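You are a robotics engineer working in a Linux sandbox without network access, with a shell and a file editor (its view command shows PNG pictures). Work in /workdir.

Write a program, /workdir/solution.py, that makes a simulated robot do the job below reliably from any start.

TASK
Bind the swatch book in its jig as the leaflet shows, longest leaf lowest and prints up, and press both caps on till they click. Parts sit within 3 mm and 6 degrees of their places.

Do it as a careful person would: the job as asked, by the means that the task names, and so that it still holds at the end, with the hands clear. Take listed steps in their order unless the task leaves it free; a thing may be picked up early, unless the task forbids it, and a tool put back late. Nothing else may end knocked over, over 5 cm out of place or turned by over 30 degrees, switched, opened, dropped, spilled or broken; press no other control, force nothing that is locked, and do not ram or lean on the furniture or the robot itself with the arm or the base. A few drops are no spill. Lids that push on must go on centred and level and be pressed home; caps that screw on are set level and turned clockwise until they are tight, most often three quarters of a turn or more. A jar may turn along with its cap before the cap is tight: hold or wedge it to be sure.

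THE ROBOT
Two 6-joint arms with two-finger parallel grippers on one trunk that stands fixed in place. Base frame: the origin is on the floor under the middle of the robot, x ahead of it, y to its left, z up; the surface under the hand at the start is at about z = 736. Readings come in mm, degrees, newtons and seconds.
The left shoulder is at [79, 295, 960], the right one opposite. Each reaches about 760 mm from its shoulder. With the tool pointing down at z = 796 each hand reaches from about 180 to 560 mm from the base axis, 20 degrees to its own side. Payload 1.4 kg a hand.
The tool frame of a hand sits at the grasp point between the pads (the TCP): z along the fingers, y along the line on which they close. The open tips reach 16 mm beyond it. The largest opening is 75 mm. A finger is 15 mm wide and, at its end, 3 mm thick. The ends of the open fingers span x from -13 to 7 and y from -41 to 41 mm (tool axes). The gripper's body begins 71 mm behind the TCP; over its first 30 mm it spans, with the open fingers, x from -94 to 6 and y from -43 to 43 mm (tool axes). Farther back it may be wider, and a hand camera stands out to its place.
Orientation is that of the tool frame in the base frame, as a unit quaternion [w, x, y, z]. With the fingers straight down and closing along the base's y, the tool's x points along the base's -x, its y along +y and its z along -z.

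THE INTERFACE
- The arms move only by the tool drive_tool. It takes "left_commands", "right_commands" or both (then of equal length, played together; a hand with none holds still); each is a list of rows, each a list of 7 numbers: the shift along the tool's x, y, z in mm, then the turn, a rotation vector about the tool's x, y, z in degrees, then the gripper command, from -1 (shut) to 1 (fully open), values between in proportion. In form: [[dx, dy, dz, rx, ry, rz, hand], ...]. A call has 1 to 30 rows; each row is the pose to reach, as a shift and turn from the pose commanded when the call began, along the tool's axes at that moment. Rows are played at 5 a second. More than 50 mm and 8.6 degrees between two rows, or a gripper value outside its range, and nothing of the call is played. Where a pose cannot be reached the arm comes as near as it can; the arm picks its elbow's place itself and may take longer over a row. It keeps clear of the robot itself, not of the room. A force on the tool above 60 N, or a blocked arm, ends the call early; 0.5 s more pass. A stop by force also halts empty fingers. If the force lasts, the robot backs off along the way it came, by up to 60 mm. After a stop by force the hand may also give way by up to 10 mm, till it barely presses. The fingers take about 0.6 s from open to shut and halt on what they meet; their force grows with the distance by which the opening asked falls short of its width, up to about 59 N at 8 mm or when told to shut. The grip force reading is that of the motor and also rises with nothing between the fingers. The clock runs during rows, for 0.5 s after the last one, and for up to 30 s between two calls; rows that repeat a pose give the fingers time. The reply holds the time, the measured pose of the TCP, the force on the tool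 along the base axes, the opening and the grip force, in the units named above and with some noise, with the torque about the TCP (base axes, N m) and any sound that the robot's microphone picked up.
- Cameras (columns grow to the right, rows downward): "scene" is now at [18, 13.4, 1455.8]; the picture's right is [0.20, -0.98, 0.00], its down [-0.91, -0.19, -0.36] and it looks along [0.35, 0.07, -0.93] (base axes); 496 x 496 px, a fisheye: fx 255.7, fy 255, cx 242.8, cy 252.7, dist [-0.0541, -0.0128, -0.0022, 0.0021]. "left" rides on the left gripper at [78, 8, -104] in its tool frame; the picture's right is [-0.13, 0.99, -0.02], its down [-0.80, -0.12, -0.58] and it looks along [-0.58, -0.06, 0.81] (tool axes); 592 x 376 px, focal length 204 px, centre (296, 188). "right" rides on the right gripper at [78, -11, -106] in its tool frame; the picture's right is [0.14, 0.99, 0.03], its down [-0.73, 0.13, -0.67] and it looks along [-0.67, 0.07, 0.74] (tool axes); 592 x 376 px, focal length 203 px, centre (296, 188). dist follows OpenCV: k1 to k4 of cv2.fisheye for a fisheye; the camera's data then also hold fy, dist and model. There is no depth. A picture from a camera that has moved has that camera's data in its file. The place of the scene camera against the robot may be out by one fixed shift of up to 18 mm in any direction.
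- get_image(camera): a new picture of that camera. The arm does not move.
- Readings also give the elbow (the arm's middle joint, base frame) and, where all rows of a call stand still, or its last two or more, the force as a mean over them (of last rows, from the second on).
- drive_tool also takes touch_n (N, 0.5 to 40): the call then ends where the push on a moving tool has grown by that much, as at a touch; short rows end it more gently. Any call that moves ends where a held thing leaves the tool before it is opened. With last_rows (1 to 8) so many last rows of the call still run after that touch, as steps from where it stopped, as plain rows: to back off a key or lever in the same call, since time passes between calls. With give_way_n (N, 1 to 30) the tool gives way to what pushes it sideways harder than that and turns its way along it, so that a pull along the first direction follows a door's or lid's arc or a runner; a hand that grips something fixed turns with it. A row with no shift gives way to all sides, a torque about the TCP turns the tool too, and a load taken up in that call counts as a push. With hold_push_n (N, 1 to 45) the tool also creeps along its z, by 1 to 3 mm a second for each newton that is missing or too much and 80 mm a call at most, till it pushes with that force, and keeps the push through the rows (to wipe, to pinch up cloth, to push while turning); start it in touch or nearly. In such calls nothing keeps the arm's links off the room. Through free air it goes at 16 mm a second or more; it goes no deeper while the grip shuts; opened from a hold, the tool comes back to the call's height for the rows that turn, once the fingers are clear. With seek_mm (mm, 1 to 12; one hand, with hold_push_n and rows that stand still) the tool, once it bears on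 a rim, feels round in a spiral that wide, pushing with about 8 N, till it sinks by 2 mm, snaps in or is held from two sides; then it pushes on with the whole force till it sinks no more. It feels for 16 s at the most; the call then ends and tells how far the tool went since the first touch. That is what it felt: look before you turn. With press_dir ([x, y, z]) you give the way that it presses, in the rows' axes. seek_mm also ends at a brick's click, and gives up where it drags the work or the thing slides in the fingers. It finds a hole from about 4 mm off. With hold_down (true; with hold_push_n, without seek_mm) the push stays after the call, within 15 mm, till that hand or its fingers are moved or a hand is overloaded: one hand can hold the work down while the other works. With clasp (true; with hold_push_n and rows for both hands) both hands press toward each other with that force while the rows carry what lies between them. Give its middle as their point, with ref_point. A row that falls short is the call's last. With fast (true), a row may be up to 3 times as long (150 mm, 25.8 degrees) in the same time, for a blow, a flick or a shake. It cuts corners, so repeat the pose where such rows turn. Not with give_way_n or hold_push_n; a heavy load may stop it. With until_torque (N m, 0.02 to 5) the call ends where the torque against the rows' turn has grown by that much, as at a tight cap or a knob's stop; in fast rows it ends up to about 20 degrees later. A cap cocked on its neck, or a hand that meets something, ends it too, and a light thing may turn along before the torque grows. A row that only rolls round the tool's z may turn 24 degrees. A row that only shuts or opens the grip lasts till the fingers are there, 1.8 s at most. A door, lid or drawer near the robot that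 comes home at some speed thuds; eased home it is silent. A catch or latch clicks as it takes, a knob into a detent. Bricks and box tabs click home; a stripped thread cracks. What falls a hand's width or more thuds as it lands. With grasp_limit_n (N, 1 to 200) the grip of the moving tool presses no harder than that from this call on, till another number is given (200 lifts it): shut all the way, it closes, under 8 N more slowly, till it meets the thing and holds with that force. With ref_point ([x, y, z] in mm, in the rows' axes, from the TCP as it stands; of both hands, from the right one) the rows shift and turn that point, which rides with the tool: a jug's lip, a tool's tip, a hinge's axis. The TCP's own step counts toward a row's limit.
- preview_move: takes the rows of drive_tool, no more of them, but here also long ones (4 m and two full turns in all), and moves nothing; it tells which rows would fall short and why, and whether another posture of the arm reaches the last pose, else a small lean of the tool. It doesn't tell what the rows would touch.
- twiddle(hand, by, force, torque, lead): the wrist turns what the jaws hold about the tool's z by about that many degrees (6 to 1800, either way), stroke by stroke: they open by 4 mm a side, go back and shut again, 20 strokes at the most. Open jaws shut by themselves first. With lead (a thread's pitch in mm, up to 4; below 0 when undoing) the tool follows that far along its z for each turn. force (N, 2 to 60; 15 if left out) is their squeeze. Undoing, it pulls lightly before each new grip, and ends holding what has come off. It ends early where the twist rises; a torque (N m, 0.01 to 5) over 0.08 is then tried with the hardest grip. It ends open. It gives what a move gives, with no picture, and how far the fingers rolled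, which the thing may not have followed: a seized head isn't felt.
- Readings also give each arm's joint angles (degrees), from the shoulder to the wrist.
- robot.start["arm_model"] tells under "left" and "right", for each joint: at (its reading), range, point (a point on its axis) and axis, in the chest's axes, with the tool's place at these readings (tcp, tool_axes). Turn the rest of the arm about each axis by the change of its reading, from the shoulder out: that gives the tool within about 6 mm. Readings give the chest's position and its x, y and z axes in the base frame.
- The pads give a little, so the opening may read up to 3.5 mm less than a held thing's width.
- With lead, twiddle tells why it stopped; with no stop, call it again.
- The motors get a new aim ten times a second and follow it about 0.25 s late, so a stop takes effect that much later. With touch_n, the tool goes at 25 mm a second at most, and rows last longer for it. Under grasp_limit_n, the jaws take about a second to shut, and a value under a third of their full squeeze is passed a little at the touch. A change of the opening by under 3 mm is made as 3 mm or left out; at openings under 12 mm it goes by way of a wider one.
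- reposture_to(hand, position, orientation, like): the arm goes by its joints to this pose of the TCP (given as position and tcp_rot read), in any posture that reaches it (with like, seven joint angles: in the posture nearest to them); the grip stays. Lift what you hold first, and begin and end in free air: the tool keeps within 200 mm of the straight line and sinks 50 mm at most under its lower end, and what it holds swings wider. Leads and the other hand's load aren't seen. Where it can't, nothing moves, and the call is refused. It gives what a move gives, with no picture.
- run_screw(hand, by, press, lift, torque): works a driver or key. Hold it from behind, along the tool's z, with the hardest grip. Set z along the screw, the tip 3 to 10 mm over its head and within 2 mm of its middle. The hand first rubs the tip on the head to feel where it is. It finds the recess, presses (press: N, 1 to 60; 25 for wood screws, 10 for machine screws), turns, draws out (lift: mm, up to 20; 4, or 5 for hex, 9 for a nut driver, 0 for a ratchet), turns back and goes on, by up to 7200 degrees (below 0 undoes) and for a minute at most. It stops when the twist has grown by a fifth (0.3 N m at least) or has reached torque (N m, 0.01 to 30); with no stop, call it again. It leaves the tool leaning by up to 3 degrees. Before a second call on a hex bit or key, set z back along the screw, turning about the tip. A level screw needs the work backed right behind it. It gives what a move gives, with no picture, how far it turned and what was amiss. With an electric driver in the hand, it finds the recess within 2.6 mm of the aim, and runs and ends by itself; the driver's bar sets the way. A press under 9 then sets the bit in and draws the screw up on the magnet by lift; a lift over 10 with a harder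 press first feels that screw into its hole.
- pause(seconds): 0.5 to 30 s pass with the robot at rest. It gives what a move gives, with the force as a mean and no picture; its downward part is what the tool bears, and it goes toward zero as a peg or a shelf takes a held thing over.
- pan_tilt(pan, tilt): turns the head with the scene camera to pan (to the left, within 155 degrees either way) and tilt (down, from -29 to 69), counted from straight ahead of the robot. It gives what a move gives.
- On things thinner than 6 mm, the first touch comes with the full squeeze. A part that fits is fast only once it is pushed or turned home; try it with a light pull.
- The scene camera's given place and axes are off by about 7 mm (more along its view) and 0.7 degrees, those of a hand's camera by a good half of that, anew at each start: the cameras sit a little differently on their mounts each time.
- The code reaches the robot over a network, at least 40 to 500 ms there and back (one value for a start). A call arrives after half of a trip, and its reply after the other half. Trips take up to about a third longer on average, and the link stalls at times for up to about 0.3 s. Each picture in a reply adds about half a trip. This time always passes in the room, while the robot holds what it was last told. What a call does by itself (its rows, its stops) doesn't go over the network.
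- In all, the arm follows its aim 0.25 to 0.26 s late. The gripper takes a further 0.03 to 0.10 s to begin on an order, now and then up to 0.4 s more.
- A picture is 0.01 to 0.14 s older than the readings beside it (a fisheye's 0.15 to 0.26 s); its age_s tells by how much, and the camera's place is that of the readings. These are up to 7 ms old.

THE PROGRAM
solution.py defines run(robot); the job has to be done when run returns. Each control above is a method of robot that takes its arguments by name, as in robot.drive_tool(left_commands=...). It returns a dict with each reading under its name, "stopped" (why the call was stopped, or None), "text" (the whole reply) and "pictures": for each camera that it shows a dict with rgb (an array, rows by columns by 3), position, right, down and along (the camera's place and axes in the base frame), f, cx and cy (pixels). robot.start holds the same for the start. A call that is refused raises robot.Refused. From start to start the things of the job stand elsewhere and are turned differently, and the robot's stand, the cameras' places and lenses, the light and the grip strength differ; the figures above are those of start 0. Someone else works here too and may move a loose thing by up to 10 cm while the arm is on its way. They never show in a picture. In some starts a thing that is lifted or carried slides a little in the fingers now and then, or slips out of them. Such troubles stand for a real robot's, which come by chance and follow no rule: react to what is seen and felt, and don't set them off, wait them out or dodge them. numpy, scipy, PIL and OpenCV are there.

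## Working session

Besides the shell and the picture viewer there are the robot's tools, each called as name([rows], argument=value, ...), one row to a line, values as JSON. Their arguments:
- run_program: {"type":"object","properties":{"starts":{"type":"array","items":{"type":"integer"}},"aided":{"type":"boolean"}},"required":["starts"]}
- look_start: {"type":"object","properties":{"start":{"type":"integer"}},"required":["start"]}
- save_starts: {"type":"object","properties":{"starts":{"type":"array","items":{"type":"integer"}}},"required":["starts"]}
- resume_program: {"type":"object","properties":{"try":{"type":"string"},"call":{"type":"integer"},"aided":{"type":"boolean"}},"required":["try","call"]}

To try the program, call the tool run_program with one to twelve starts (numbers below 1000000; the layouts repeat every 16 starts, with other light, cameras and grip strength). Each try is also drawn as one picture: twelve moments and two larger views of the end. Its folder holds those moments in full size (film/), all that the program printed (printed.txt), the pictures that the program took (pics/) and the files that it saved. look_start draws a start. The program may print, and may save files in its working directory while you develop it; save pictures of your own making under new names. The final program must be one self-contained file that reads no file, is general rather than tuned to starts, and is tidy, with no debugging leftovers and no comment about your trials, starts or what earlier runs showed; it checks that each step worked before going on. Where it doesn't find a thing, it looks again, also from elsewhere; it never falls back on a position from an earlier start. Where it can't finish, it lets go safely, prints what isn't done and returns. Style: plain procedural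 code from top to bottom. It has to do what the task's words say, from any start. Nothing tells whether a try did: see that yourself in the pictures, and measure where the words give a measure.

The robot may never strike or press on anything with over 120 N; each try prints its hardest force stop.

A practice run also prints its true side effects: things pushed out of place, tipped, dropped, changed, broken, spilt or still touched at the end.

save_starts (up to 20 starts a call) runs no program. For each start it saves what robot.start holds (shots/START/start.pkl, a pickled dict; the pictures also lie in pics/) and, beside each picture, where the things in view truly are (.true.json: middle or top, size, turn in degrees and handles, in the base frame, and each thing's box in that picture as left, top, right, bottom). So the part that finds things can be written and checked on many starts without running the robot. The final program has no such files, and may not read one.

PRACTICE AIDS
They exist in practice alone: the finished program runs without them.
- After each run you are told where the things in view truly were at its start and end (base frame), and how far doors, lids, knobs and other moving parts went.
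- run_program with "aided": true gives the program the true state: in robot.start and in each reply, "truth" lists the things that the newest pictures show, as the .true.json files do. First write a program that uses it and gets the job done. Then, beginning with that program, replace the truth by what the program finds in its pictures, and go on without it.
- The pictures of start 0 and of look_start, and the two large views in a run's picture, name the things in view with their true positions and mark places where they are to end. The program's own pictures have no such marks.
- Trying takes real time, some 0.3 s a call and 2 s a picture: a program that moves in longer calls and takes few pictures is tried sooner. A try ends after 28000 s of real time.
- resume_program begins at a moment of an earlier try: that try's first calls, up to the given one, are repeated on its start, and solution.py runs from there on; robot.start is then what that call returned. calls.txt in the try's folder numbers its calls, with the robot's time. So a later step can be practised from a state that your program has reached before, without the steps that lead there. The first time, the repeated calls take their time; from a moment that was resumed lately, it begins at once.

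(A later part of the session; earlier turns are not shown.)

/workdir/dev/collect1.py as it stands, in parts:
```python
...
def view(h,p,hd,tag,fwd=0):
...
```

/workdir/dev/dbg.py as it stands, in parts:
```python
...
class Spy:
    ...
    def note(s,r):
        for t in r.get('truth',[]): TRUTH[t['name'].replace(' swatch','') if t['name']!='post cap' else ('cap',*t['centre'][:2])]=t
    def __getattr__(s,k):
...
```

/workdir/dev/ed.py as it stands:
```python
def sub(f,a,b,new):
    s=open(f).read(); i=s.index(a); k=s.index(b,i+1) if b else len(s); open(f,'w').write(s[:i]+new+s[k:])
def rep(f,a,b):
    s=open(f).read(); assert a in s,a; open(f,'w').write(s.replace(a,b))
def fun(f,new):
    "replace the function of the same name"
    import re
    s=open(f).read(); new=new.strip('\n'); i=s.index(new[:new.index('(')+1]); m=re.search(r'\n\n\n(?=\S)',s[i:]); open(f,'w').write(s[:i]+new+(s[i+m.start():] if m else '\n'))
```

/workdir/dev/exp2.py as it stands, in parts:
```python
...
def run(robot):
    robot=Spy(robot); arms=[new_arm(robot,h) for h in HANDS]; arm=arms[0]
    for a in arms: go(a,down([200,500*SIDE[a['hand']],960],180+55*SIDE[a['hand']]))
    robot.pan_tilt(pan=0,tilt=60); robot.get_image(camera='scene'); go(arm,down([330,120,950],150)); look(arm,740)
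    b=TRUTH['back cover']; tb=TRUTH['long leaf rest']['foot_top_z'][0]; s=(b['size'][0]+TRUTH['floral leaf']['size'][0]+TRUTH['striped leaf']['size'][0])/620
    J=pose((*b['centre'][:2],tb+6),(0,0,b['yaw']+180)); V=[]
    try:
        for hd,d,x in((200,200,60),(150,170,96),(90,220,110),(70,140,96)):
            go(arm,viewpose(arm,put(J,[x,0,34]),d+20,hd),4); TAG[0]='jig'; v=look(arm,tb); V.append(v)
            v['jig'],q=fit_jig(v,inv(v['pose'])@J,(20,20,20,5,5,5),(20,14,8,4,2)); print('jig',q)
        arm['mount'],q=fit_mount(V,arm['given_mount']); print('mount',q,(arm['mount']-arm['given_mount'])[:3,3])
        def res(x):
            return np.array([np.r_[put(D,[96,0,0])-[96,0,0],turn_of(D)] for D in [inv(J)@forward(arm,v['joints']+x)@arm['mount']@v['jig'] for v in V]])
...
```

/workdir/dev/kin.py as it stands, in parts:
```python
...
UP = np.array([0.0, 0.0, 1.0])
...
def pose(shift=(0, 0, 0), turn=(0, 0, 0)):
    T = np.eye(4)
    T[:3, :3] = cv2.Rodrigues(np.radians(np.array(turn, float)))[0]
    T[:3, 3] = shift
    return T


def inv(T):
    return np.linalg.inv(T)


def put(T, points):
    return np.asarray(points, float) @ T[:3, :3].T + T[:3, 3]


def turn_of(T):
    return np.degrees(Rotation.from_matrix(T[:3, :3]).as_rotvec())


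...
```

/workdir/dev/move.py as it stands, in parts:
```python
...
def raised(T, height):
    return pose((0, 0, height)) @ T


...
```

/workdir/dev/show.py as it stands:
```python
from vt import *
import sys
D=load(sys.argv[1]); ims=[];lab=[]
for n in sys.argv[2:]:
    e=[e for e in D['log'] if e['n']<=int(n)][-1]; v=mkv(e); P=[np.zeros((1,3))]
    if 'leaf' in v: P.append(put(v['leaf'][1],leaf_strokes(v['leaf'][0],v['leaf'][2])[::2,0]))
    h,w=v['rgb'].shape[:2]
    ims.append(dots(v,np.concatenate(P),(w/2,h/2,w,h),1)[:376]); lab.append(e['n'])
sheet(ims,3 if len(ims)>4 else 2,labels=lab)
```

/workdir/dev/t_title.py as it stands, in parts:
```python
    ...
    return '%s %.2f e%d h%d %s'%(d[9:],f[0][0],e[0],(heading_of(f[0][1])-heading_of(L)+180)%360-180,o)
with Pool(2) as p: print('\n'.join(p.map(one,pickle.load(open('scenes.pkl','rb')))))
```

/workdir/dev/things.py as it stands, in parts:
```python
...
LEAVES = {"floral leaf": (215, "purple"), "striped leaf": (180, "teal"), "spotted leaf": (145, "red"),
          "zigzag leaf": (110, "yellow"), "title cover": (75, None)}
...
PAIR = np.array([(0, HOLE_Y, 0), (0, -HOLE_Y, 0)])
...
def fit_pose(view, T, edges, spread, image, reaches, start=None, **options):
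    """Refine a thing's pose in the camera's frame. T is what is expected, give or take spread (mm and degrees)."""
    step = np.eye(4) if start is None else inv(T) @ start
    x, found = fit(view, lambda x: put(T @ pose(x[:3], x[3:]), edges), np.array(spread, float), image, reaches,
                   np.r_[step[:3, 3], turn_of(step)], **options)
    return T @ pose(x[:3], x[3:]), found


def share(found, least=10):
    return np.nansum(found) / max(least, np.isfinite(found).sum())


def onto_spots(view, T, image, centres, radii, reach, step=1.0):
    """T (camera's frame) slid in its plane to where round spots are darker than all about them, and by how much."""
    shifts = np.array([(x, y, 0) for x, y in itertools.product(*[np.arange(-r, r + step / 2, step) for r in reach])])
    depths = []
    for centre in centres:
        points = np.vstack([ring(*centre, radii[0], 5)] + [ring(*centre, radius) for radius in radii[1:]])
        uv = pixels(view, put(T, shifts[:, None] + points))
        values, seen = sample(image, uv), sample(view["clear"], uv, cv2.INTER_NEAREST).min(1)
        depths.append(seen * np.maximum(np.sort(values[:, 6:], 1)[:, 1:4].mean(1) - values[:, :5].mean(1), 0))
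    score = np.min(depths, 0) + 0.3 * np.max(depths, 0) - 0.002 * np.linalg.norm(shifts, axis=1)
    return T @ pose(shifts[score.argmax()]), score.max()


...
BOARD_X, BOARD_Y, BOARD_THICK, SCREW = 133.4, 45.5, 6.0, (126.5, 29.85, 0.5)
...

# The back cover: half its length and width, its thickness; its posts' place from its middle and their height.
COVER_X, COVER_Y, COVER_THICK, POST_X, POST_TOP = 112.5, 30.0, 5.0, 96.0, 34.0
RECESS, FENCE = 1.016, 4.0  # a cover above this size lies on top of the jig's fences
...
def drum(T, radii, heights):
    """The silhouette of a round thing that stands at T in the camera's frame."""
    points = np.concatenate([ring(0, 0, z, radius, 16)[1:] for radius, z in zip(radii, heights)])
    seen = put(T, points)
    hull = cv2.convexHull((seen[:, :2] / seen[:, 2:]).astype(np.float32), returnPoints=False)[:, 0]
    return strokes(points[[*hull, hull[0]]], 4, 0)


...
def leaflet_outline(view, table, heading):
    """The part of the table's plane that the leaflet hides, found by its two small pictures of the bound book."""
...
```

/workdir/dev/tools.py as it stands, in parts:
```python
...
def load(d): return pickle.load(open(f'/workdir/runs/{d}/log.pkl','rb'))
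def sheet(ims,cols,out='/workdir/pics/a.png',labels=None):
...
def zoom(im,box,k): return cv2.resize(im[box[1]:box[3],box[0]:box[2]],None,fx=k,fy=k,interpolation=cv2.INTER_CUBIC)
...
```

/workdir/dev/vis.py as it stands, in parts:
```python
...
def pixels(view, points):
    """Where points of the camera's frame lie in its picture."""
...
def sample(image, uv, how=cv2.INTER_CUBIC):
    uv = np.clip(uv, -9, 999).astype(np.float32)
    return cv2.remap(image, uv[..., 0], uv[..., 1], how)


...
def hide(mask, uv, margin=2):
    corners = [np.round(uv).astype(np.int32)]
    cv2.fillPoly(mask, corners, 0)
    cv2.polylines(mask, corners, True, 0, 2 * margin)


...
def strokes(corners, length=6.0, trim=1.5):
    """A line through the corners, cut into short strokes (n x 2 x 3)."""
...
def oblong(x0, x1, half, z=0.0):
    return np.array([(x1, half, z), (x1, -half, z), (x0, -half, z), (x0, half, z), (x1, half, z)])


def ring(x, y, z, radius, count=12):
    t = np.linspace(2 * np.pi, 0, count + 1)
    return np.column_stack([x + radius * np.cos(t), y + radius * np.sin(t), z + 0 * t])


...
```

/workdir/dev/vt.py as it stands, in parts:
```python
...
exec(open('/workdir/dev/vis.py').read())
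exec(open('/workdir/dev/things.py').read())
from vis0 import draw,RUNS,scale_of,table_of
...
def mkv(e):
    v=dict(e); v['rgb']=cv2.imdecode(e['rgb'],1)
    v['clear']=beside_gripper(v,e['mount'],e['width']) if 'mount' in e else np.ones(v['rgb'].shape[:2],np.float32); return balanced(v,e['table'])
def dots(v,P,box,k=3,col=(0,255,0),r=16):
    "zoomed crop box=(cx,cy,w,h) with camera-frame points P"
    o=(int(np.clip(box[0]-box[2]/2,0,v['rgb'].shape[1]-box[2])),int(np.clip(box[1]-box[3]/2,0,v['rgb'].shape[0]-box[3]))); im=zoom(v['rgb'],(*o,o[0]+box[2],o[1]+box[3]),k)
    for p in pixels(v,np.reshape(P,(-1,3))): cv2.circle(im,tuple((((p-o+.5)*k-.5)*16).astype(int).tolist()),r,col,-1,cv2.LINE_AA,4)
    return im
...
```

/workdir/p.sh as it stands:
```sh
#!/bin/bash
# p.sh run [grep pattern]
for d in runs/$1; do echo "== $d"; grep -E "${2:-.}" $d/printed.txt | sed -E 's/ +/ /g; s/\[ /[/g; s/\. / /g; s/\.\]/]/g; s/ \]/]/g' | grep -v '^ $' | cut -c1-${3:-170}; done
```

```bash
cd /workdir && ./p.sh '019_start10' | grep -v -E 'jig view| over |scene|take |mount|calib' 
```

```text
== runs/019_start10
#28 cover [95 -0.1 0 0 0 -0] 0.976 1
#28 tips [95.62 -1.03] 0.35
#28 CHECKPOINT floral leaf
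#33 found floral leaf 0.754 [431.5 346.3 764.1 -1.2 1.9 74.6]
#42 high -0.26
#43 width 53 0.997 0.976
#45 held [0.2 -0 -2.1 -0.1 -1.2 -0]
#53 hover [-3.1 -0 6.2 -0.4 0.9 -0.5] taps 3
#59 hover [-1.5 -3.4 7.4 -2 0.6 0.3] taps 5
#60 hover [-1.8 -2.1 6.3 -1.6 0.5 0.1] taps 0
#62 entered [-0.4 -0.2 -4.9 -1.1 -0.1 0.2]
#67 tips [96.17 -0.02] 0.201
#67 bound floral leaf 0.812 1.13 [0.6 0.4 1.5 6.6 -0.3 0] [0.55 0.34 0.92]
#67 CHECKPOINT striped leaf
#73 found striped leaf 0.988 [244.9 -339.2 764.6 -1.9 -0.8 -105.1]
#76 spots 38
#91 high 0.332
#92 width 53.4 1 0.997
#94 held [0.7 -0.2 -1.7 0.1 1.5 -0.3]
#102 found striped leaf 0.883 [288.3 55.9 746.2 0.4 -0.8 82.9]
#122 high 2.27
#127 high 1.62
#132 high 1.3
#133 width 53 0.997 0.997
#135 held [-2.7 0.5 -1.7 -0.1 0.4 0.7]
#141 hover [0.1 -2.1 4.9 -1.1 -0.2 0] taps 1
#143 entered [0.1 0.1 -5 -0.4 -0.6 0]
#148 tips [96.2 -0.31] 0.185
#148 bound striped leaf 0.9 0.979 [0.3 -0.1 2.2 0.3 -0.5 0.1] [0.35 -0.19 1.58]
#148 CHECKPOINT spotted leaf
#154 found spotted leaf 0.944 [509.7 289.5 765.1 0.5 -0.8 74.7]
#165 high 1.63
#170 high 0.246
#171 width 53.4 1 0.997
#173 held [-0.9 0.4 0.4 0.5 -0.7 0.4]
#182 hover [-3.8 -1.6 7.4 -1.3 -3.2 0.6] taps 4
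#187 hover [-2 -3.2 9 -2.2 -4 -0] taps 4
#191 hover [-2.2 -2 7.9 -1.6 -3.4 0.1] taps 3
#195 hover [-2 -3.1 8.1 -1.9 -3.5 0] taps 3
#197 entered [0.2 -0.5 -3.5 -1.3 -4.4 -0.1]
#202 tips [96.19 -0.66] 0.0941
#202 bound spotted leaf 0.829 1.07 [0.4 0.2 2.6 0.6 7.7 1.2] [1 -1.1 10.61]
#202 CHECKPOINT zigzag leaf
#208 found zigzag leaf 1 [339.1 335.2 764.4 0.3 0.3 64.9]
#219 high 0.0439
#220 width 53 0.997 0.997
#222 held [-0.4 -0 -0.3 -0.3 0.3 0]
#233 hover [-3.7 -2.7 7.7 -1.6 2.3 0.3] taps 5
#241 hover [-1.9 -4.1 8.8 -1.8 2.6 0.3] taps 7
#252 hover [-1.6 -3.5 8.8 -0.6 3.5 0.1] taps 10
#255 hover [-3.2 -2.8 11.4 -0.3 -3 -0.3] taps 2
#257 entered [0.6 -0.4 -1.6 -0.1 -3.5 0.3]
#260 tips [96.6 -0.85] 0.253
#265 hover [-1.9 -2.3 8.6 -1.3 -1.4 0.5] taps 2
#275 hover [-1.8 -2.8 8.7 -2.1 -2.7 -0.1] taps 9
#278 hover [-2.3 -2.4 8.6 -2.2 -2.7 0.1] taps 2
#281 hover [-1.9 -3.1 8.9 -2.6 -2.8 0.1] taps 2
#283 entered [0.2 -0.4 -1.1 -2.4 -3.3 0.1]
#286 tips [96.27 -1.15] 0.258
#296 hover [-3.1 -1.1 5 -0.3 0.4 -0.1] taps 7
#299 hover [-1.4 -2.5 6.2 -1.3 -0.4 0] taps 2
#307 hover [-0.8 -2.8 6.7 -1.8 -0.3 0.4] taps 7
#309 hover [-0.7 -2.3 6.7 -1.5 -0.4 -0] taps 1
#311 entered [0.3 -0.1 -1.8 -0.7 -0.6 0]
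#314 tips [96.02 -1.29] 0.298
#319 hover [-1.6 -1.7 6.7 3.3 1.4 0.4] taps 2
#320 hover [-1.7 -2 6.7 1.9 1.4 0.1] taps 0
#322 entered [0.5 0.8 -4.5 1.1 -0.3 -0]
#327 tips [96.15 -1] 0.132
#327 bound zigzag leaf 0.818 1.17 [-0.1 -0.1 0.9 -0.2 0 0.4] [-0.06 -0.34 0.98]
#327 CHECKPOINT title cover
#333 found title cover 0.961 [353.4 -288.6 763.6 -0.5 0.1 -93.7]
#336 spots 144
#348 high 1.45
#353 high 0.333
#354 width 53 0.997 0.997
#356 held [0.3 -0.1 -0.4 -0.1 0.1 -0.3]
#364 found title cover 0.923 [254.5 6.4 745.5 0.3 0.1 113.4]
#378 high 0.933
#379 width 53 0.997 0.997
#381 held [-1.6 -0 -2 0.1 0.9 -0]
#388 hover [-2 -3.3 6.2 -0.9 0.6 0.1] taps 2
#389 hover [-1.8 -2.2 6.3 -0.5 0.7 0] taps 0
#391 entered [0.8 0.8 -2 0.8 -0.4 -0.1]
#394 tips [96.11 -1.1] 0.266
#399 hover [0.3 0.2 4.2 0.2 0.4 -0.2] taps 2
#404 hover [-0.5 -1.8 3.9 -0.8 0.4 0.1] taps 4
#405 hover [-0.7 -1.1 3.6 -0.7 0.5 0.1] taps 0
#407 entered [0.7 0.8 -5.6 0 -0.5 0.1]
#412 tips [96.09 -0.87] 0.113
#412 bound title cover 0.806 1.48 [-0.1 0 1.5 0 -0.5 0.2] [-0.08 -0.05 1.24]
#412 CHECKPOINT 0
#417 found cap 1 [442 -366 739.7 -0.1 -0.1 -0]
#417 plan right [446 -366.7 759.4 -14.4 -164.4 -1.9] [387.2 65.1 802.8 -56.7 -155.7 -7.5] True
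#428 high -1
#430 cap width 15 15
#430 held cap [-1.9 -0.7 17.8 -178.4 0.2 -23.4]
#432 held cap [-1.7 -0.2 18 -178.3 0.2 -24.2]
#442 hover [-0.8 0.1 2.6 -0.3 0.1 0] taps 4 [-1.8 -0.2 18.1 -178.3 0.2 -24.7]
#444 hover [1.3 -2.5 3.7 -1 -0.7 -0.1] taps 1 [-1.8 -0.2 18.1 -178.3 0.2 -24.8]
#446 entered [0.3 -1.5 0.2 -0.7 -0.5 -0.1] [0.07 1.77 0.98 -1 -0.43 0.02]
#453 hover [-2.4 -2.2 3.4 -0.8 0.2 0] taps 4 [-1.7 -0.2 18.1 -178.3 0.2 -24.4]
#456 hover [1.9 -2.5 5.2 -1.1 -1.1 0.1] taps 2 [-1.8 -0.2 18.1 -178.3 0.2 -24.7]
#460 hover [-0.4 -0.6 3.3 -0.8 -1 0.2] taps 3 [-1.5 -0.7 18 -178.4 0.2 -23.6]
#466 hover [-1.5 -4.9 11.1 -1.4 -0.3 0.1] taps 5 [-1.7 -0.2 18 -178.3 0.2 -24.5]
#468 entered [0.9 0.7 -5.5 0.7 -1.3 -0.1] [0.06 1.15 0.51 -0.76 0.41 0.15]
#470 press 6 [-3.8, -3.3, 3.7] [0.9 0.8 -6.7 0.8 -1.1 -0.1] [0.04 0.2 -0.05 -0.13 0.35 0.05] [-1.6 -0.2 17.9 -178.4 0.2 -23.7]
#472 press 10 [2.3, 1.1, 9.1] [0.8 0.8 -6.9 0.8 -1.1 -0] [0.07 0.23 0.07 -0.3 0.52 0.02] [-1.6 -0.2 17.9 178.5 -0.2 23.5]
#474 press 15 [6.9, 4.6, 14.9] [0.9 1 -7 0.6 -1.1 -0.1] [0.03 0.03 0.71 -0.93 0.59 0.02] [-1.6 -0.1 17.8 178.5 -0.2 23.3]
#475 REPLY ['heard: snap']
#476 press 20 [1.3, 0.3, 19.2] [0.9 0.5 -8 0.7 -1.1 -0] [0.09 0.28 0.73 -1.14 0.67 0.02] [-1.6 -0.1 17.8 178.5 -0.2 23.2]
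#478 press 26 [2.3, 2.1, 24.4] [0.9 0.6 -8.1 1.2 -1 -0] [0.14 0.51 0.9 -1.02 0.79 0.07] [-1.6 -0.1 17.8 178.5 -0.2 23.3]
#480 press 32 [-3.8, -3.1, 29.5] [0.8 0.7 -7.9 2 -1 0] [0.17 1.44 0.42 -0.72 0.92 0.05] [-1.7 -0.1 17.9 178.5 -0.2 23.4]
#482 press 38 [5.7, 4.4, 35.9] [0.9 0.7 -7.9 2.2 -0.9 0] [0.18 1.63 0.34 -0.69 1.02 0.1] [-1.7 -0.1 17.9 178.5 -0.2 23.5]
#484 press 45 [-3.1, -2.3, 40.8] [0.9 0.8 -8 2.3 -0.7 0.1] [0.23 1.81 0.33 -0.72 1.15 0.09] [-1.7 -0.1 17.9 178.4 -0.2 23.6]
#488 CHECKPOINT 1
#493 found cap 1 [525.9 -392.8 738.9 -0.2 -0 0]
#493 plan right [527.9 -389.3 758.5 83.3 -144.3 11] [414.4 61.3 802.8 -70.2 -150.6 -9.2] True
#501 high 0.769
#503 cap width 15 15
#503 held cap [-0.2 0.6 20.8 178 -0.3 23.4]
#505 held cap [0.6 0.1 20.9 178.1 -0.3 22.6]
#506 REPLY ['the right forearm leant on something, up to 17 N', 'stops so far: 1', 'stopped in row 30 (right hand): the arm was blocked; the commanded pose is now the mea
#506 SETBACK stopped in row 30 (right hand): the arm was blocked; the commanded pose is now the measured one
#507 REPLY ['stops so far: 1']
#508 REPLY ['the right forearm leant on something, up to 8 N', 'stops so far: 1']
#509 REPLY ['stops so far: 1']
#510 found cap 0 [533.9 -375.8 743.2 -0 0 0]
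#511 REPLY ['stops so far: 1']
#513 REPLY ['stops so far: 1']
#514 REPLY ['stops so far: 1']
#515 found cap 1 [753.5 242.8 749.3 0.2 -0.3 0]
#516 REPLY ['stops so far: 1']
#517 REPLY ['stops so far: 1']
#518 spots 48
#518 SETBACK out of reach
#519 REPLY ['stops so far: 1']
#520 REPLY ['stops so far: 1']
#521 found cap 0.727 [766.4 233.5 743.9 -0 -0.1 -0]
#522 REPLY ['stops so far: 1']
#523 REPLY ['stops so far: 1']
#524 spots 48
#524 SETBACK out of reach
#525 REPLY ['stops so far: 1']
#526 REPLY ['stops so far: 1']
#527 found cap 0.682 [792.3 234.8 746 0.1 -0.2 0]
#528 REPLY ['stops so far: 1']
#529 REPLY ['stops so far: 1']
#530 spots 48
#530 SETBACK out of reach
Traceback (most recent call last):
 File "solution.py", line 1285, in run
 try: _run(Spy(robot))
 ~~~~^^^^^^^^^^^^
 File "solution.py", line 1252, in run
 cap_post(job, which)
 ~~~~~~~~^^^^^^^^^^^^
 File "solution.py", line 1239, in cap_post
 raise Setback("gave up")
<run_path>.Setback: gave up
```

```bash
cd /workdir && grep '^#506 REPLY' runs/019_start10/printed.txt; sed -n '504,510p' runs/019_start10/calls.txt | cut -c1-300; ./p.sh '019_start1' | grep -v -E 'jig view|scene|mount|calib' | sed -n '8,60p'; cd dev; python3 show.py 019_start10 488 505 510 513
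```

```text
#506 REPLY ['the right forearm leant on something, up to 17 N', 'stops so far: 1', 'stopped in row 30 (right hand): the arm was blocked; the commanded pose is now the measured one']
504 967.2 s drive_tool
505 967.4 s get_image
506 974.1 s drive_tool
507 975.5 s drive_tool
508 978.1 s drive_tool
509 982.6 s drive_tool
510 982.8 s get_image
#41 high -0.875
#42 width 50.7 0.955 0.964
#44 held [1.2 0.6 3.2 -0.7 -1.1 0.7]
#53 hover [-3.7 -1 8.1 -0.6 1 -0.4] taps 4
#55 hover [-2.5 -3.9 8.5 -1.2 0.5 -0.1] taps 1
#57 entered [0.4 0.6 -6 0.1 -0.6 -0.2]
#62 tips [91.07 -0.54] 0.0317
#62 bound floral leaf 0.855 1.21 [0.2 0.3 -1.2 0.2 -0.4 0.5] [0.21 -0.42 -1.81]
#62 CHECKPOINT striped leaf
#68 found striped leaf 0.988 [542.6 -286.8 776.4 -1.9 -1 -85.5]
#71 spots 22
#75 take right [-77.6 0 11.4 178.5 0 23.5] 0.988 [543.2 -286.7 776.4 -1.8 -0.9 -85.5]
#78 over [0.5 0.3 1.3 0 0.1 -0.2]
#80 high 0.915
#81 width 50.5 0.951 0.955
#83 held [0.6 -0.4 -1.9 0.9 1.9 -0.1]
#93 found striped leaf 1 [319.7 163.4 754.1 1.5 -1.1 109.5]
#96 take left [-32.7 0 11.7 179.3 0 15.7] 0.965 [319.3 162.1 754.2 1.2 -0.7 109.6]
#99 over [-2.3 -1.6 1.1 0.2 1 0.4]
#102 over [-0.1 0 0.9 0.7 -0.1 0.4]
#104 high 2.4
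#107 over [-0.7 -1.1 -0.1 -0.2 0.2 0.3]
#109 high 2.33
#112 over [-0.3 0.6 0.1 0.1 -0.1 0.2]
#114 high 2.46
#117 over [-0.4 -1.6 0.8 -0.6 -0 0]
#120 over [-1.4 1 -0.4 -0.2 -0.3 -0.1]
#122 high 2.39
#125 over [-0.1 -0.1 0.6 0.3 -0.3 0]
#127 high 2.76
#127 SETBACK the fingers did not get into place
#131 found striped leaf 1 [319.4 163.5 754.1 1.5 -0.9 109.5]
#134 take left [-22.7 0 11.7 179.3 0 15.7] 0.941 [320 163.6 753.4 0.9 -0.7 109.9]
#137 over [0 -0.2 0.2 -0 1 0.6]
#139 high 2.33
#142 over [-1.1 0.4 0.7 -0.2 -0 0.1]
#144 high 1.97
#147 over [0.5 0.3 -0.4 0.2 -0.1 0]
#149 high 2.47
#152 over [-0.3 -0.4 0.3 -0.6 0 0.3]
#154 high 2.34
#157 over [-0.9 0.3 0.9 0.4 0.1 0.1]
#159 high 2.17
#160 width 50.2 0.945 0.955
#161 REPLY ['stopped in row 8 (left hand): the held thing left the tool; the commanded pose is now the measured one']
#161 SETBACK stopped in row 8 (left hand): the held thing left the tool; the commanded pose is now the measured one
#165 found striped leaf 0.972 [318.5 163.4 753.9 1.4 -1 109.8]
#168 take left [-45.4 0 11 177.3 0 31.3] 0.986 [319 162.5 754.6 0.5 -0.4 109.8]
#171 over [-0.3 -0.1 -0.4 -0.1 -0.1 0.4]
#173 high 3.77
#176 over [-0.3 -0.1 0.5 0.1 -0.1 0.2]
#178 high 4.29
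#181 over [-0.6 0.4 0.8 -0.1 -0.4 0.1]
```

View /workdir/pics/a.png

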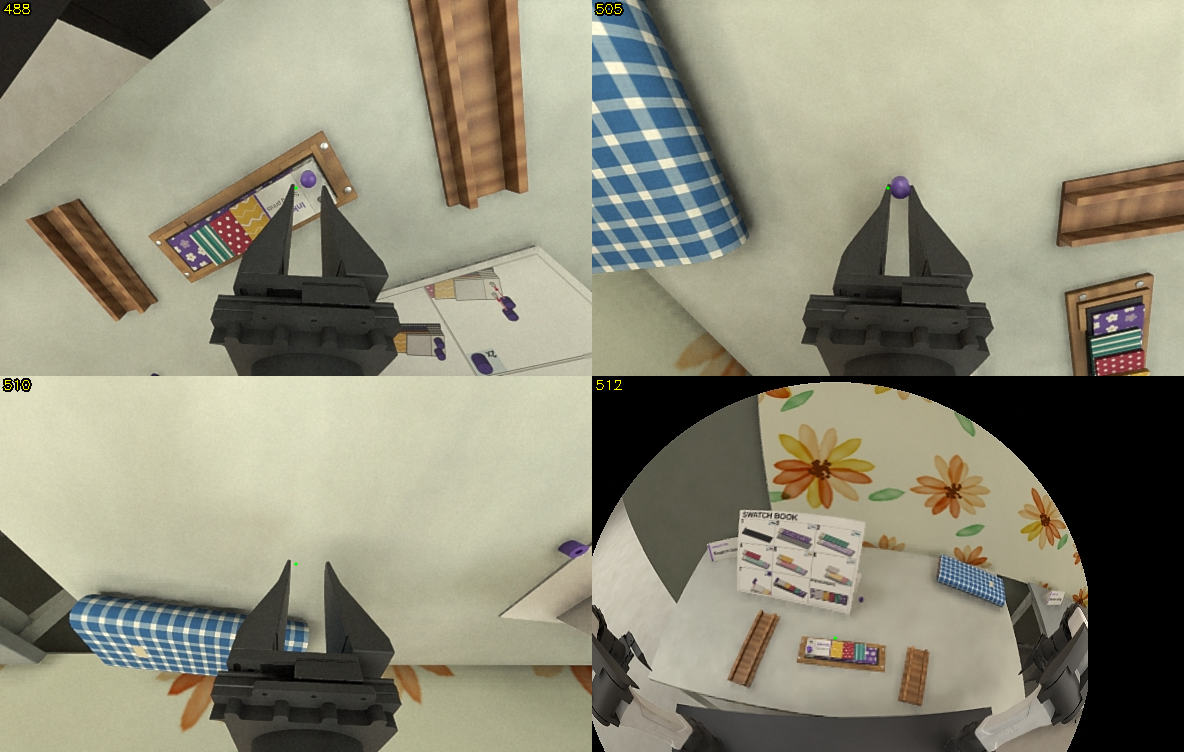

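View /workdir/runs/019_start10/film.png

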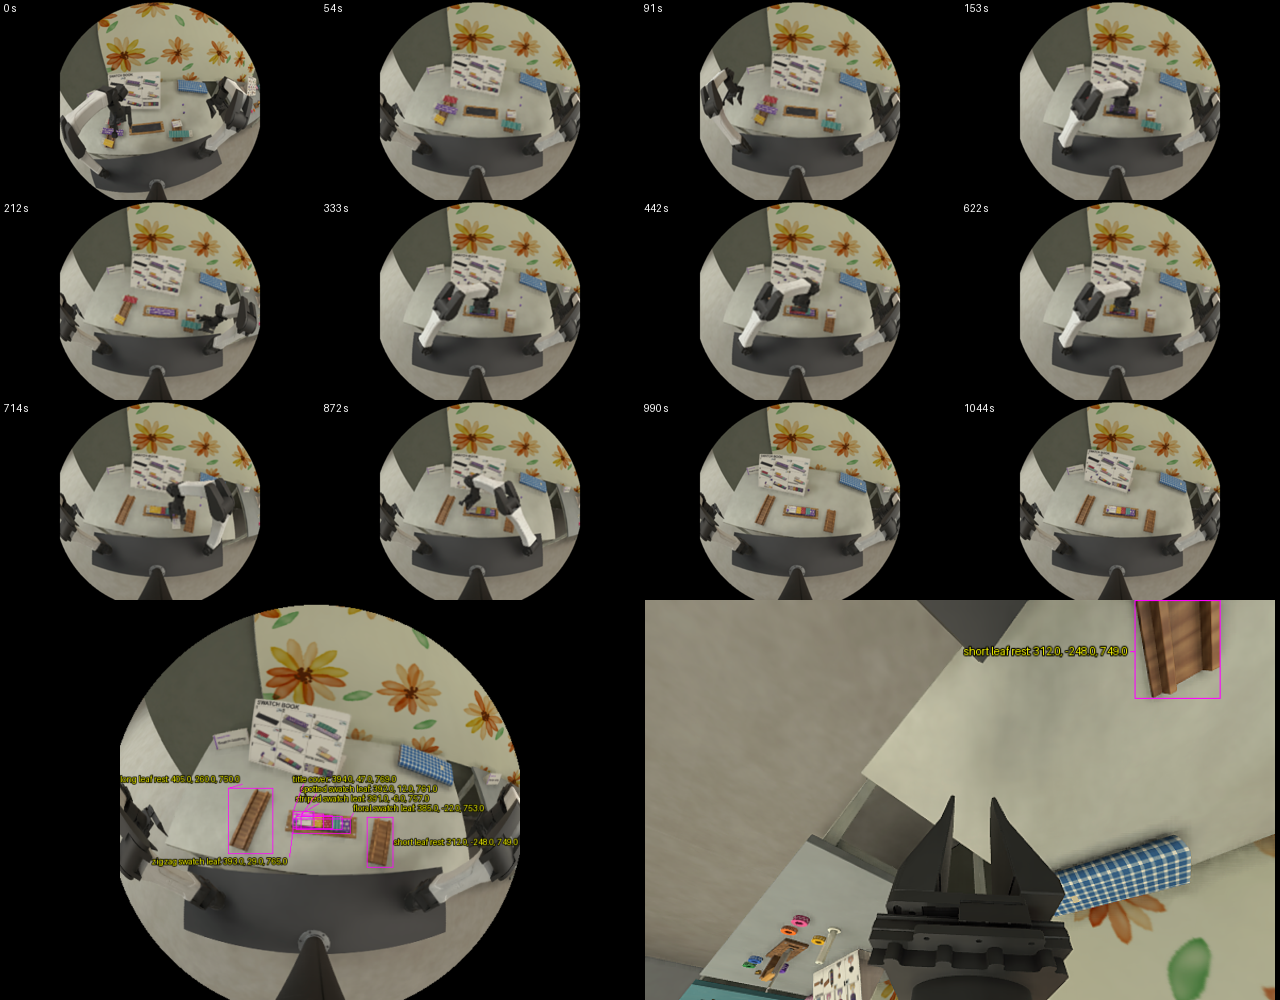

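```bash
cd /workdir/dev
cat > t_x.py <<'E'
from vt import *
ims=[];lab=[];D=load('019_start10')
for e in D['log']:
    if e['n'] in (417,420,423,428,432,434,437,443,446,449,454,457,461,468,476,488,493,505):
        v=mkv(e); P=[]
        if 'cap' in e:
            T,s=e['cap']; P.append(put(T,drum(T,[s*8]*2,(0,s*12))[:,0])); c=pixels(v,T[:3,3])
        else: c=(308,180); P.append(np.zeros((1,3)))
        if 'book' in e:
            b,s=e['book']; P.append(put(v['jig']@raised(b,34*s),PAIR*s)); P+=[put(v['jig'],ring(SCREW[0],y,.5,4)) for y in(29.85,-29.85)]
            J=v['pose']@v['jig']@raised(b,34*s); print(e['n'],J[:3,3],turn_of(inv(D['job']['jig'])@J))
        ims.append(dots(v,np.concatenate(P),(c[0],c[1],60,60),4,r=12)); lab.append(e['n'])
sheet(ims,6,labels=lab)
E
python3 t_x.py
```

```text
443 [397.56  68.31 783.27] [ 0.61 -0.29  0.07]
446 [398.32  68.53 782.39] [ 0.71 -0.47  0.  ]
449 [397.1   69.66 782.74] [ 0.63 -0.42  0.17]
454 [398.57  67.88 783.5 ] [ 0.72 -0.38 -0.06]
457 [398.29  67.95 783.7 ] [ 0.77 -0.47  0.  ]
461 [398.11  68.06 783.41] [ 0.77 -0.42 -0.03]
468 [398.2   67.77 782.66] [ 0.93 -0.47  0.03]
476 [398.73  66.64 778.79] [0.74 0.11 0.15]
```

View /workdir/pics/a.png

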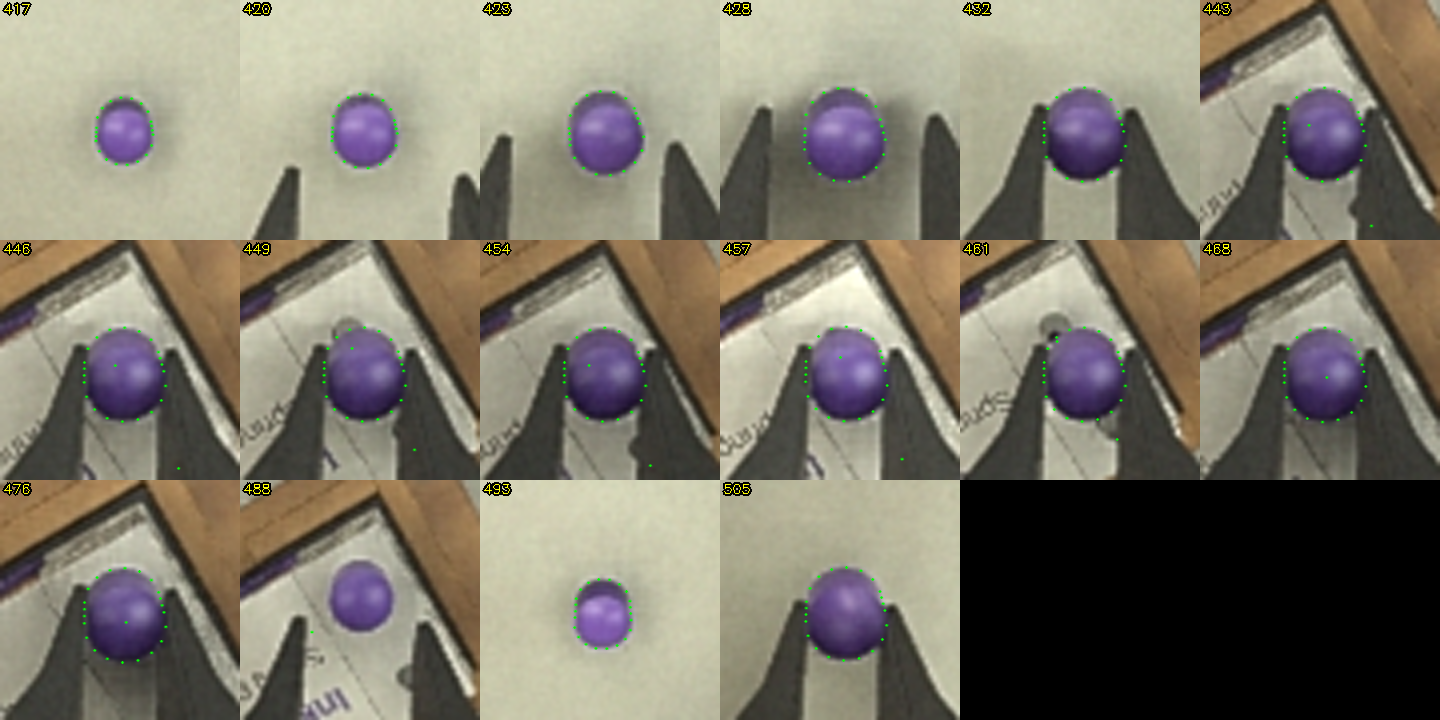

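```bash
cd /workdir/dev && python3 - <<'E'
from ed import *
fun('things.py','''
def fit_tips(view, size, guess, reach, height, which):
    """Pose (camera's frame) of the point midway between the posts' tips, and how well they show.

    On the dark cover the shiny tips stand out; over paper, which lies that height below them, the darker shanks."""
    grey, centres = cv2.GaussianBlur(view["colour"].min(2), (0, 0), 0.6), size * PAIR[list(which)]
    edges = np.concatenate([strokes(ring(*centre, 1.5), trim=0) for centre in centres])
    spread = 1, 1, 0.01, 0.01, 0.01, 0.01
    if height:
        T, depth = onto_spots(view, guess, grey, centres - UP * height / 2, (2, 7.5, 9), (reach, reach), 0.5)
        shanks = np.concatenate([centre + drum(T @ pose(centre), (1.5, POST_R * size, 3.2 * size), (0, -2.5, -height))
                                 for centre in centres])
        T = fit_pose(view, T, shanks, spread, -grey, (3, 2))[0]
        T, found = fit_pose(view, T, np.concatenate([edges, shanks[:, ::-1]]), spread, grey, (1.5, 1.5), contrast=0.06)
    else:
        T, depth = onto_spots(view, guess, -grey, centres, (0.7, 2.4), (reach, reach), 0.3)
        T, found = fit_pose(view, T, edges, spread, grey, (1.5, 1.5), contrast=0.06)
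    return T, share(found) * (depth > 0.08)
''')
rep('things.py','''POST_X, POST_TOP = 112.5, 30.0, 5.0, 96.0, 34.0''','''POST_X, POST_TOP, POST_R = 112.5, 30.0, 5.0, 96.0, 34.0, 2.75''')
rep('things.py','and their height.',', height and radius.')
E
cat > t_post0.py <<'E'
from vt import *
ims=[];lab=[];rng=np.random.default_rng(0)
for d in ('014_start1','019_start1','019_start10'):
    D=load(d)
    for e in D['log']:
        sd=' '.join(e.get('said',[]))
        if 'book' in e and 'leaf' in e and not any(k in sd for k in('hover','entered','down')):
            v=mkv(e); b,s=e['book']; k=list(LEAVES).index(e['leaf'][0])+('bound' in sd)
            if 'bound' not in sd: hide(v['clear'],pixels(v,put(e['leaf'][1],s*oblong(13-LEAVES[e['leaf'][0]][0],13,27,-2))),2)
            J=v['jig']
            T,sh=fit_tips(v,s,J@raised(b,34*s),8,k and s*(29-3.9*k),(0,1))
            P=put(T,s*PAIR); c=pixels(v,P).mean(0)
            ims.append(dots(v,P,(c[0],c[1]+4,84,44),3,r=12)); lab.append('%d %.2f'%(e['n'],sh))
    for e in D['log']:
        if e['n'] in(417,468,474,476,488,512): print(e['n'],[(t['name'][:5],t['centre'],t['foot_top_z']) for t in e['truth'] if t['name'] in('post cap','title cover','back cover')])
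sheet(ims,5,labels=lab)
E
python3 t_post0.py
```

```text
417 [('title', [394.0, 47.0, 769.0], [767.0, 771.0]), ('post ', [446.0, -360.0, 747.0], [740.0, 754.0]), ('post ', [528.0, -385.0, 747.0], [740.0, 754.0]), ('back ', [386.0, -24.0, 763.0], [746.0, 779.0])]
468 [('title', [394.0, 47.0, 769.0], [767.0, 771.0]), ('post ', [383.0, 73.0, 781.0], [773.0, 788.0]), ('post ', [528.0, -385.0, 747.0], [740.0, 754.0]), ('back ', [386.0, -25.0, 763.0], [746.0, 779.0])]
474 [('title', [394.0, 47.0, 768.0], [766.0, 771.0]), ('post ', [383.0, 72.0, 779.0], [772.0, 786.0]), ('post ', [528.0, -385.0, 747.0], [740.0, 754.0]), ('back ', [386.0, -25.0, 762.0], [745.0, 779.0])]
476 [('title', [394.0, 47.0, 768.0], [766.0, 771.0]), ('post ', [383.0, 73.0, 778.0], [771.0, 786.0]), ('post ', [528.0, -385.0, 747.0], [740.0, 754.0]), ('back ', [386.0, -25.0, 762.0], [745.0, 779.0])]
488 [('title', [394.0, 47.0, 769.0], [767.0, 771.0]), ('post ', [383.0, 73.0, 778.0], [771.0, 785.0]), ('post ', [528.0, -385.0, 747.0], [740.0, 754.0]), ('back ', [386.0, -25.0, 763.0], [746.0, 779.0])]
512 [('title', [394.0, 47.0, 769.0], [767.0, 771.0]), ('post ', [595.0, -93.0, 747.0], [740.0, 754.0])]
```

View /workdir/pics/a.png

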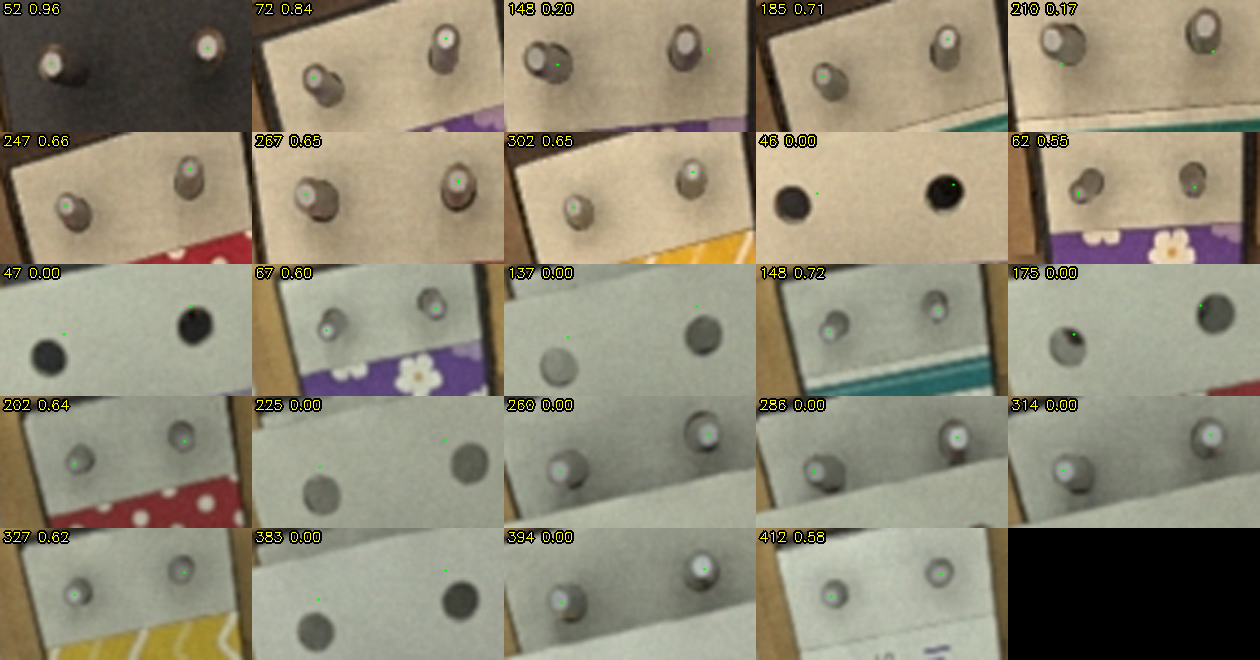

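```bash
cd /workdir/dev && python3 - <<'E'
from ed import *
rep('things.py','''        values, seen = sample(image, uv), sample(view["clear"], uv, cv2.INTER_NEAREST).min(1)
        depths.append(seen * np.maximum(np.sort(values[:, 6:], 1)[:, 1:4].mean(1) - values[:, :5].mean(1), 0))
''','''        values = np.where(sample(view["clear"], uv, cv2.INTER_NEAREST), sample(image, uv), np.nan)
        depths.append(np.fmax(np.sort(values[:, 6:], 1)[:, 1:4].mean(1) - values[:, :5].mean(1), 0))
''')
E
cat > t_x.py <<'E'
from vt import *
D=load('019_start10'); ims=[]
for e in D['log']:
    if e['hand']=='scene' and 488<e['n']<515: ims.append(zoom(mkv(e)['rgb'],(140,120,330,300),3)); print(e['n'],[(t['name'][:7],t['centre']) for t in e['truth'] if t['name'] in('post cap','leaflet')])
sheet(ims,2)
E
python3 t_x.py
```

```text
491 [('post ca', [383.0, 73.0, 778.0]), ('post ca', [528.0, -385.0, 747.0])]
512 [('post ca', [595.0, -93.0, 747.0])]
```

View /workdir/pics/a.png

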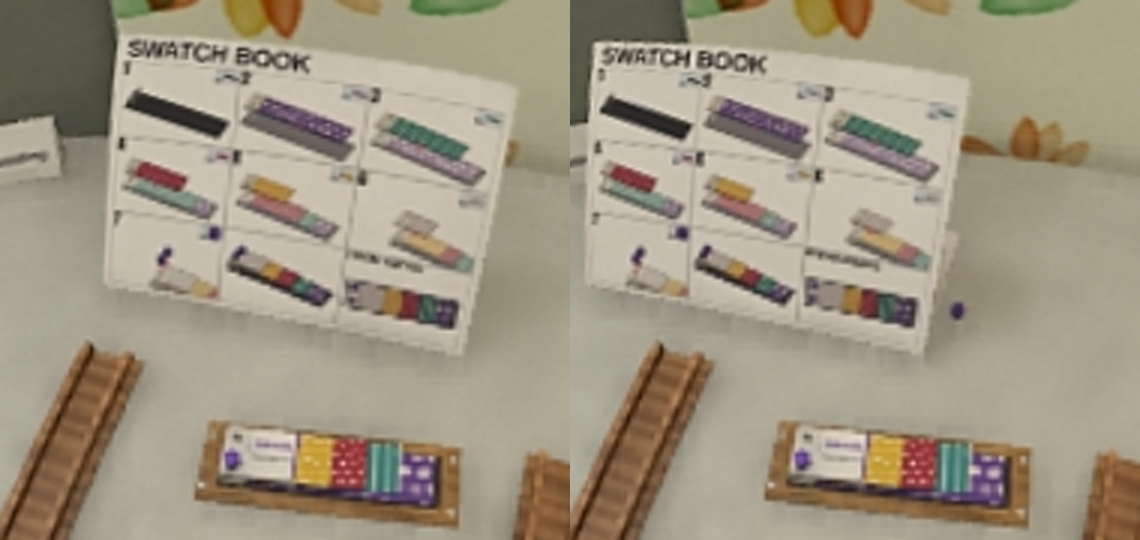

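```bash
cd /workdir/dev && cat > t_x.py <<'E'
from vt import *
D=load('019_start10'); v=mkv([e for e in D['log'] if e['n']==491][0]); L=pose((683,14,740),(0,0,76))
for uv,z in(((180,131.7),257),((312,147),257),((175,214),0),((294,238),0),((175,214),20),((294,238),20)):
    print(least_squares(lambda x:pixels(v,put(inv(v['pose'])@L,(*x,z)))-uv,(0,0)).x,z)
for d,v,tb,s,_ in pickle.load(open('scenes.pkl','rb')):
    tr=load(d)['truth']; t=tr['leaflet']; b=tr['back cover']; v['clear'][:]=1
    o=leaflet_outline(v,tb,b['yaw']+180); h=np.degrees(np.arctan2(*(o[1]-o[0])[1::-1])); F=pose(o[0],(0,0,h))@pose((135,-50,0))
    L=pose((*t['centre'][:2],tb),(0,0,t['yaw']+180)); w,dp=np.array(t['size'][:2])/2
    print(d[9:],t['size'],put(inv(F)@L,[(-w,dp,0),(w,dp,0)])[:,:2].round().ravel(),'posts',put(inv(L)@pose(b['centre'],(0,0,b['yaw'])),(-96,0,0))[:2].round(),[put(inv(L),c['centre'])[:2].round() for k,c in tr.items() if k[0]=='cap' or k=='title cover'])
E
python3 t_x.py | sed -E 's/array//g; s/ +/ /g; s/\.0?([], ])/\1/g'
```

```text
[227.64 -90.57] 257
[-227.64 -100.46] 257
[217.5 86.24] 0
[-227.29 90.52] 0
[206.4 101.3] 20
[-225.97 105.47] 20
0 [406, 186, 257] [-138 54 268 40] posts [-71 324] [([-410, 179]), ([-281, 357]), ([-412, 24])]
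1 [404, 185, 255] [-171 53 232 74] posts [183 299] [([-220, 195]), ([ 46, 245]), ([-12, 436])]
18 [444, 203, 280] [-119 63 325 64] posts [160 330] [([-294, 334]), ([ -2, 284]), ([-20, 455])]
3 [433, 199, 274] [-121 86 312 91] posts [130 333] [([-289, 273]), ([-160, 431]), ([-196, 269])]
4 [434, 199, 274] [-119 72 315 68] posts [ 75 297] [([-308, 278]), ([-461, 333]), ([-141, 221])]
5 [425, 195, 268] [-125 80 300 77] posts [ 32 303] [([-378, 311]), ([-324, 66]), ([-83, 156])]
6 [407, 187, 257] [-105 68 301 47] posts [204 168] [([-125, 233]), ([ 0, 273]), ([-245, 245])]
7 [408, 187, 258] [-114 73 294 66] posts [-11 321] [([-388, 298]), ([-243, 388]), ([-328, 139])]
8 [411, 189, 260] [-81 86 330 60] posts [252 256] [([-168, 322]), ([-285, 340]), ([ 10, 263]), ([-313, 320]), ([-326, 311]), ([-357, 289])]
9 [393, 180, 248] [-92 64 300 51] posts [ 85 288] [([-259, 368]), ([-396, 430]), ([-126, 413])]
10 [439, 201, 277] [-139 66 300 67] posts [-15 292] [([-345, 250]), ([-420, 139]), ([-425, 54])]
11 [447, 205, 282] [-139 56 308 52] posts [ 17 330] [([-337, 245]), ([-85, 465]), ([-291, 34])]
12 [424, 194, 268] [-107 87 316 63] posts [216 159] [([-170, 249]), ([-287, 254]), ([-26, 197])]
13 [417, 191, 263] [-100 83 316 58] posts [177 269] [([-270, 282]), ([ -7, 247]), ([-120, 315])]
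14 [423, 194, 267] [-132 88 291 77] posts [ 70 314] [([-267, 359]), ([-197, 519]), ([ 87, 381])]
15 [436, 200, 275] [-100 57 336 61] posts [154 344] [([-238, 293]), ([-141, 222]), ([ 36, 470])]
```

```bash
cd /workdir/dev && cat > hist.py <<'E'
from vt import *
import sys
D=load(sys.argv[1]); last={}
for e in D['log']:
    for t in e['truth'] or []:
        if t['name'].startswith(tuple(sys.argv[2:])):
            k=(t['centre'],t['yaw'],t['tilt'])
            if last.get(t['name'])!=k: print(e['n'],t['name'][:5],*[int(x) for x in (*k[0],k[1],k[2])],end=' | ')
            last[t['name']]=k
E
python3 hist.py 019_start10 striped spotted back floral zig
```

```text
4 flora 404 260 763 -105 0 | 4 strip 267 -261 760 75 0 | 4 spott 489 237 763 -105 0 | 4 zigza 315 298 763 -115 0 | 7 back  386 -25 763 -96 0 | 45 flora 401 260 792 -105 1 | 47 flora 385 -24 800 -96 0 | 50 flora 385 -26 790 -97 2 | 54 flora 390 -25 790 -96 2 | 60 flora 388 -25 789 -96 2 | 62 flora 387 -24 776 -96 1 | 67 flora 385 -22 753 -96 0 | 67 back  385 -24 763 -96 0 | 94 strip 266 -261 792 75 1 | 102 strip 277 -19 742 -96 0 | 135 strip 274 -18 766 -96 0 | 137 strip 385 -8 797 -97 1 | 140 strip 389 -5 787 -96 2 | 143 strip 387 -5 776 -96 1 | 148 flora 385 -22 753 -97 0 | 148 strip 388 -5 757 -96 0 | 173 spott 485 237 789 -105 1 | 173 zigza 316 298 763 -115 0 | 175 spott 391 13 801 -97 2 | 178 spott 391 8 786 -96 4 | 183 spott 393 10 787 -96 4 | 188 spott 392 10 786 -96 4 | 197 spott 390 12 774 -96 4 | 202 strip 391 -5 757 -94 0 | 202 spott 392 12 761 -94 0 | 202 back  386 -24 763 -96 0 | 222 zigza 314 300 794 -115 0 | 225 zigza 395 27 804 -96 1 | 228 zigza 394 26 790 -96 2 | 234 zigza 396 27 791 -96 2 | 242 zigza 395 28 791 -97 2 | 253 zigza 394 26 793 -97 2 | 257 zigza 392 30 778 -97 1 | 260 zigza 388 11 790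 -97 3 | 263 zigza 394 28 787 -96 4 | 266 zigza 395 28 788 -96 4 | 276 zigza 394 27 787 -96 4 | 279 zigza 395 28 788 -96 5 | 283 zigza 393 30 777 -96 5 | 286 zigza 390 12 791 -96 1 | 289 zigza 393 27 786 -97 1 | 297 zigza 395 28 787 -96 2 | 300 zigza 395 29 787 -96 3 | 308 zigza 394 29 787 -96 2 | 311 zigza 392 30 778 -96 2 | 314 zigza 389 10 788 -97 1 | 317 zigza 394 28 788 -96 2 | 322 zigza 391 30 776 -96 1 | 327 zigza 393 29 765 -96 0 | 412 flora 385 -22 753 -96 0 | 446 back  386 -24 762 -96 0 | 449 back  386 -24 763 -96 0 | 468 flora 385 -22 753 -97 0 | 468 back  386 -25 763 -96 0 | 470 back  386 -25 762 -96 0 | 472 strip 391 -6 757 -94 0 | 474 zigza 393 29 764 -96 0 | 476 strip 391 -6 756 -94 0 | 476 spott 392 12 760 -94 0 | 480 flora 385 -22 752 -97 0 | 488 flora 385 -22 753 -97 0 | 488 strip 391 -6 757 -94 0 | 488 spott 392 12 761 -94 0 | 488 zigza 393 29 765 -96 0 | 488 back  386 -25 763 -96 0 | 
```

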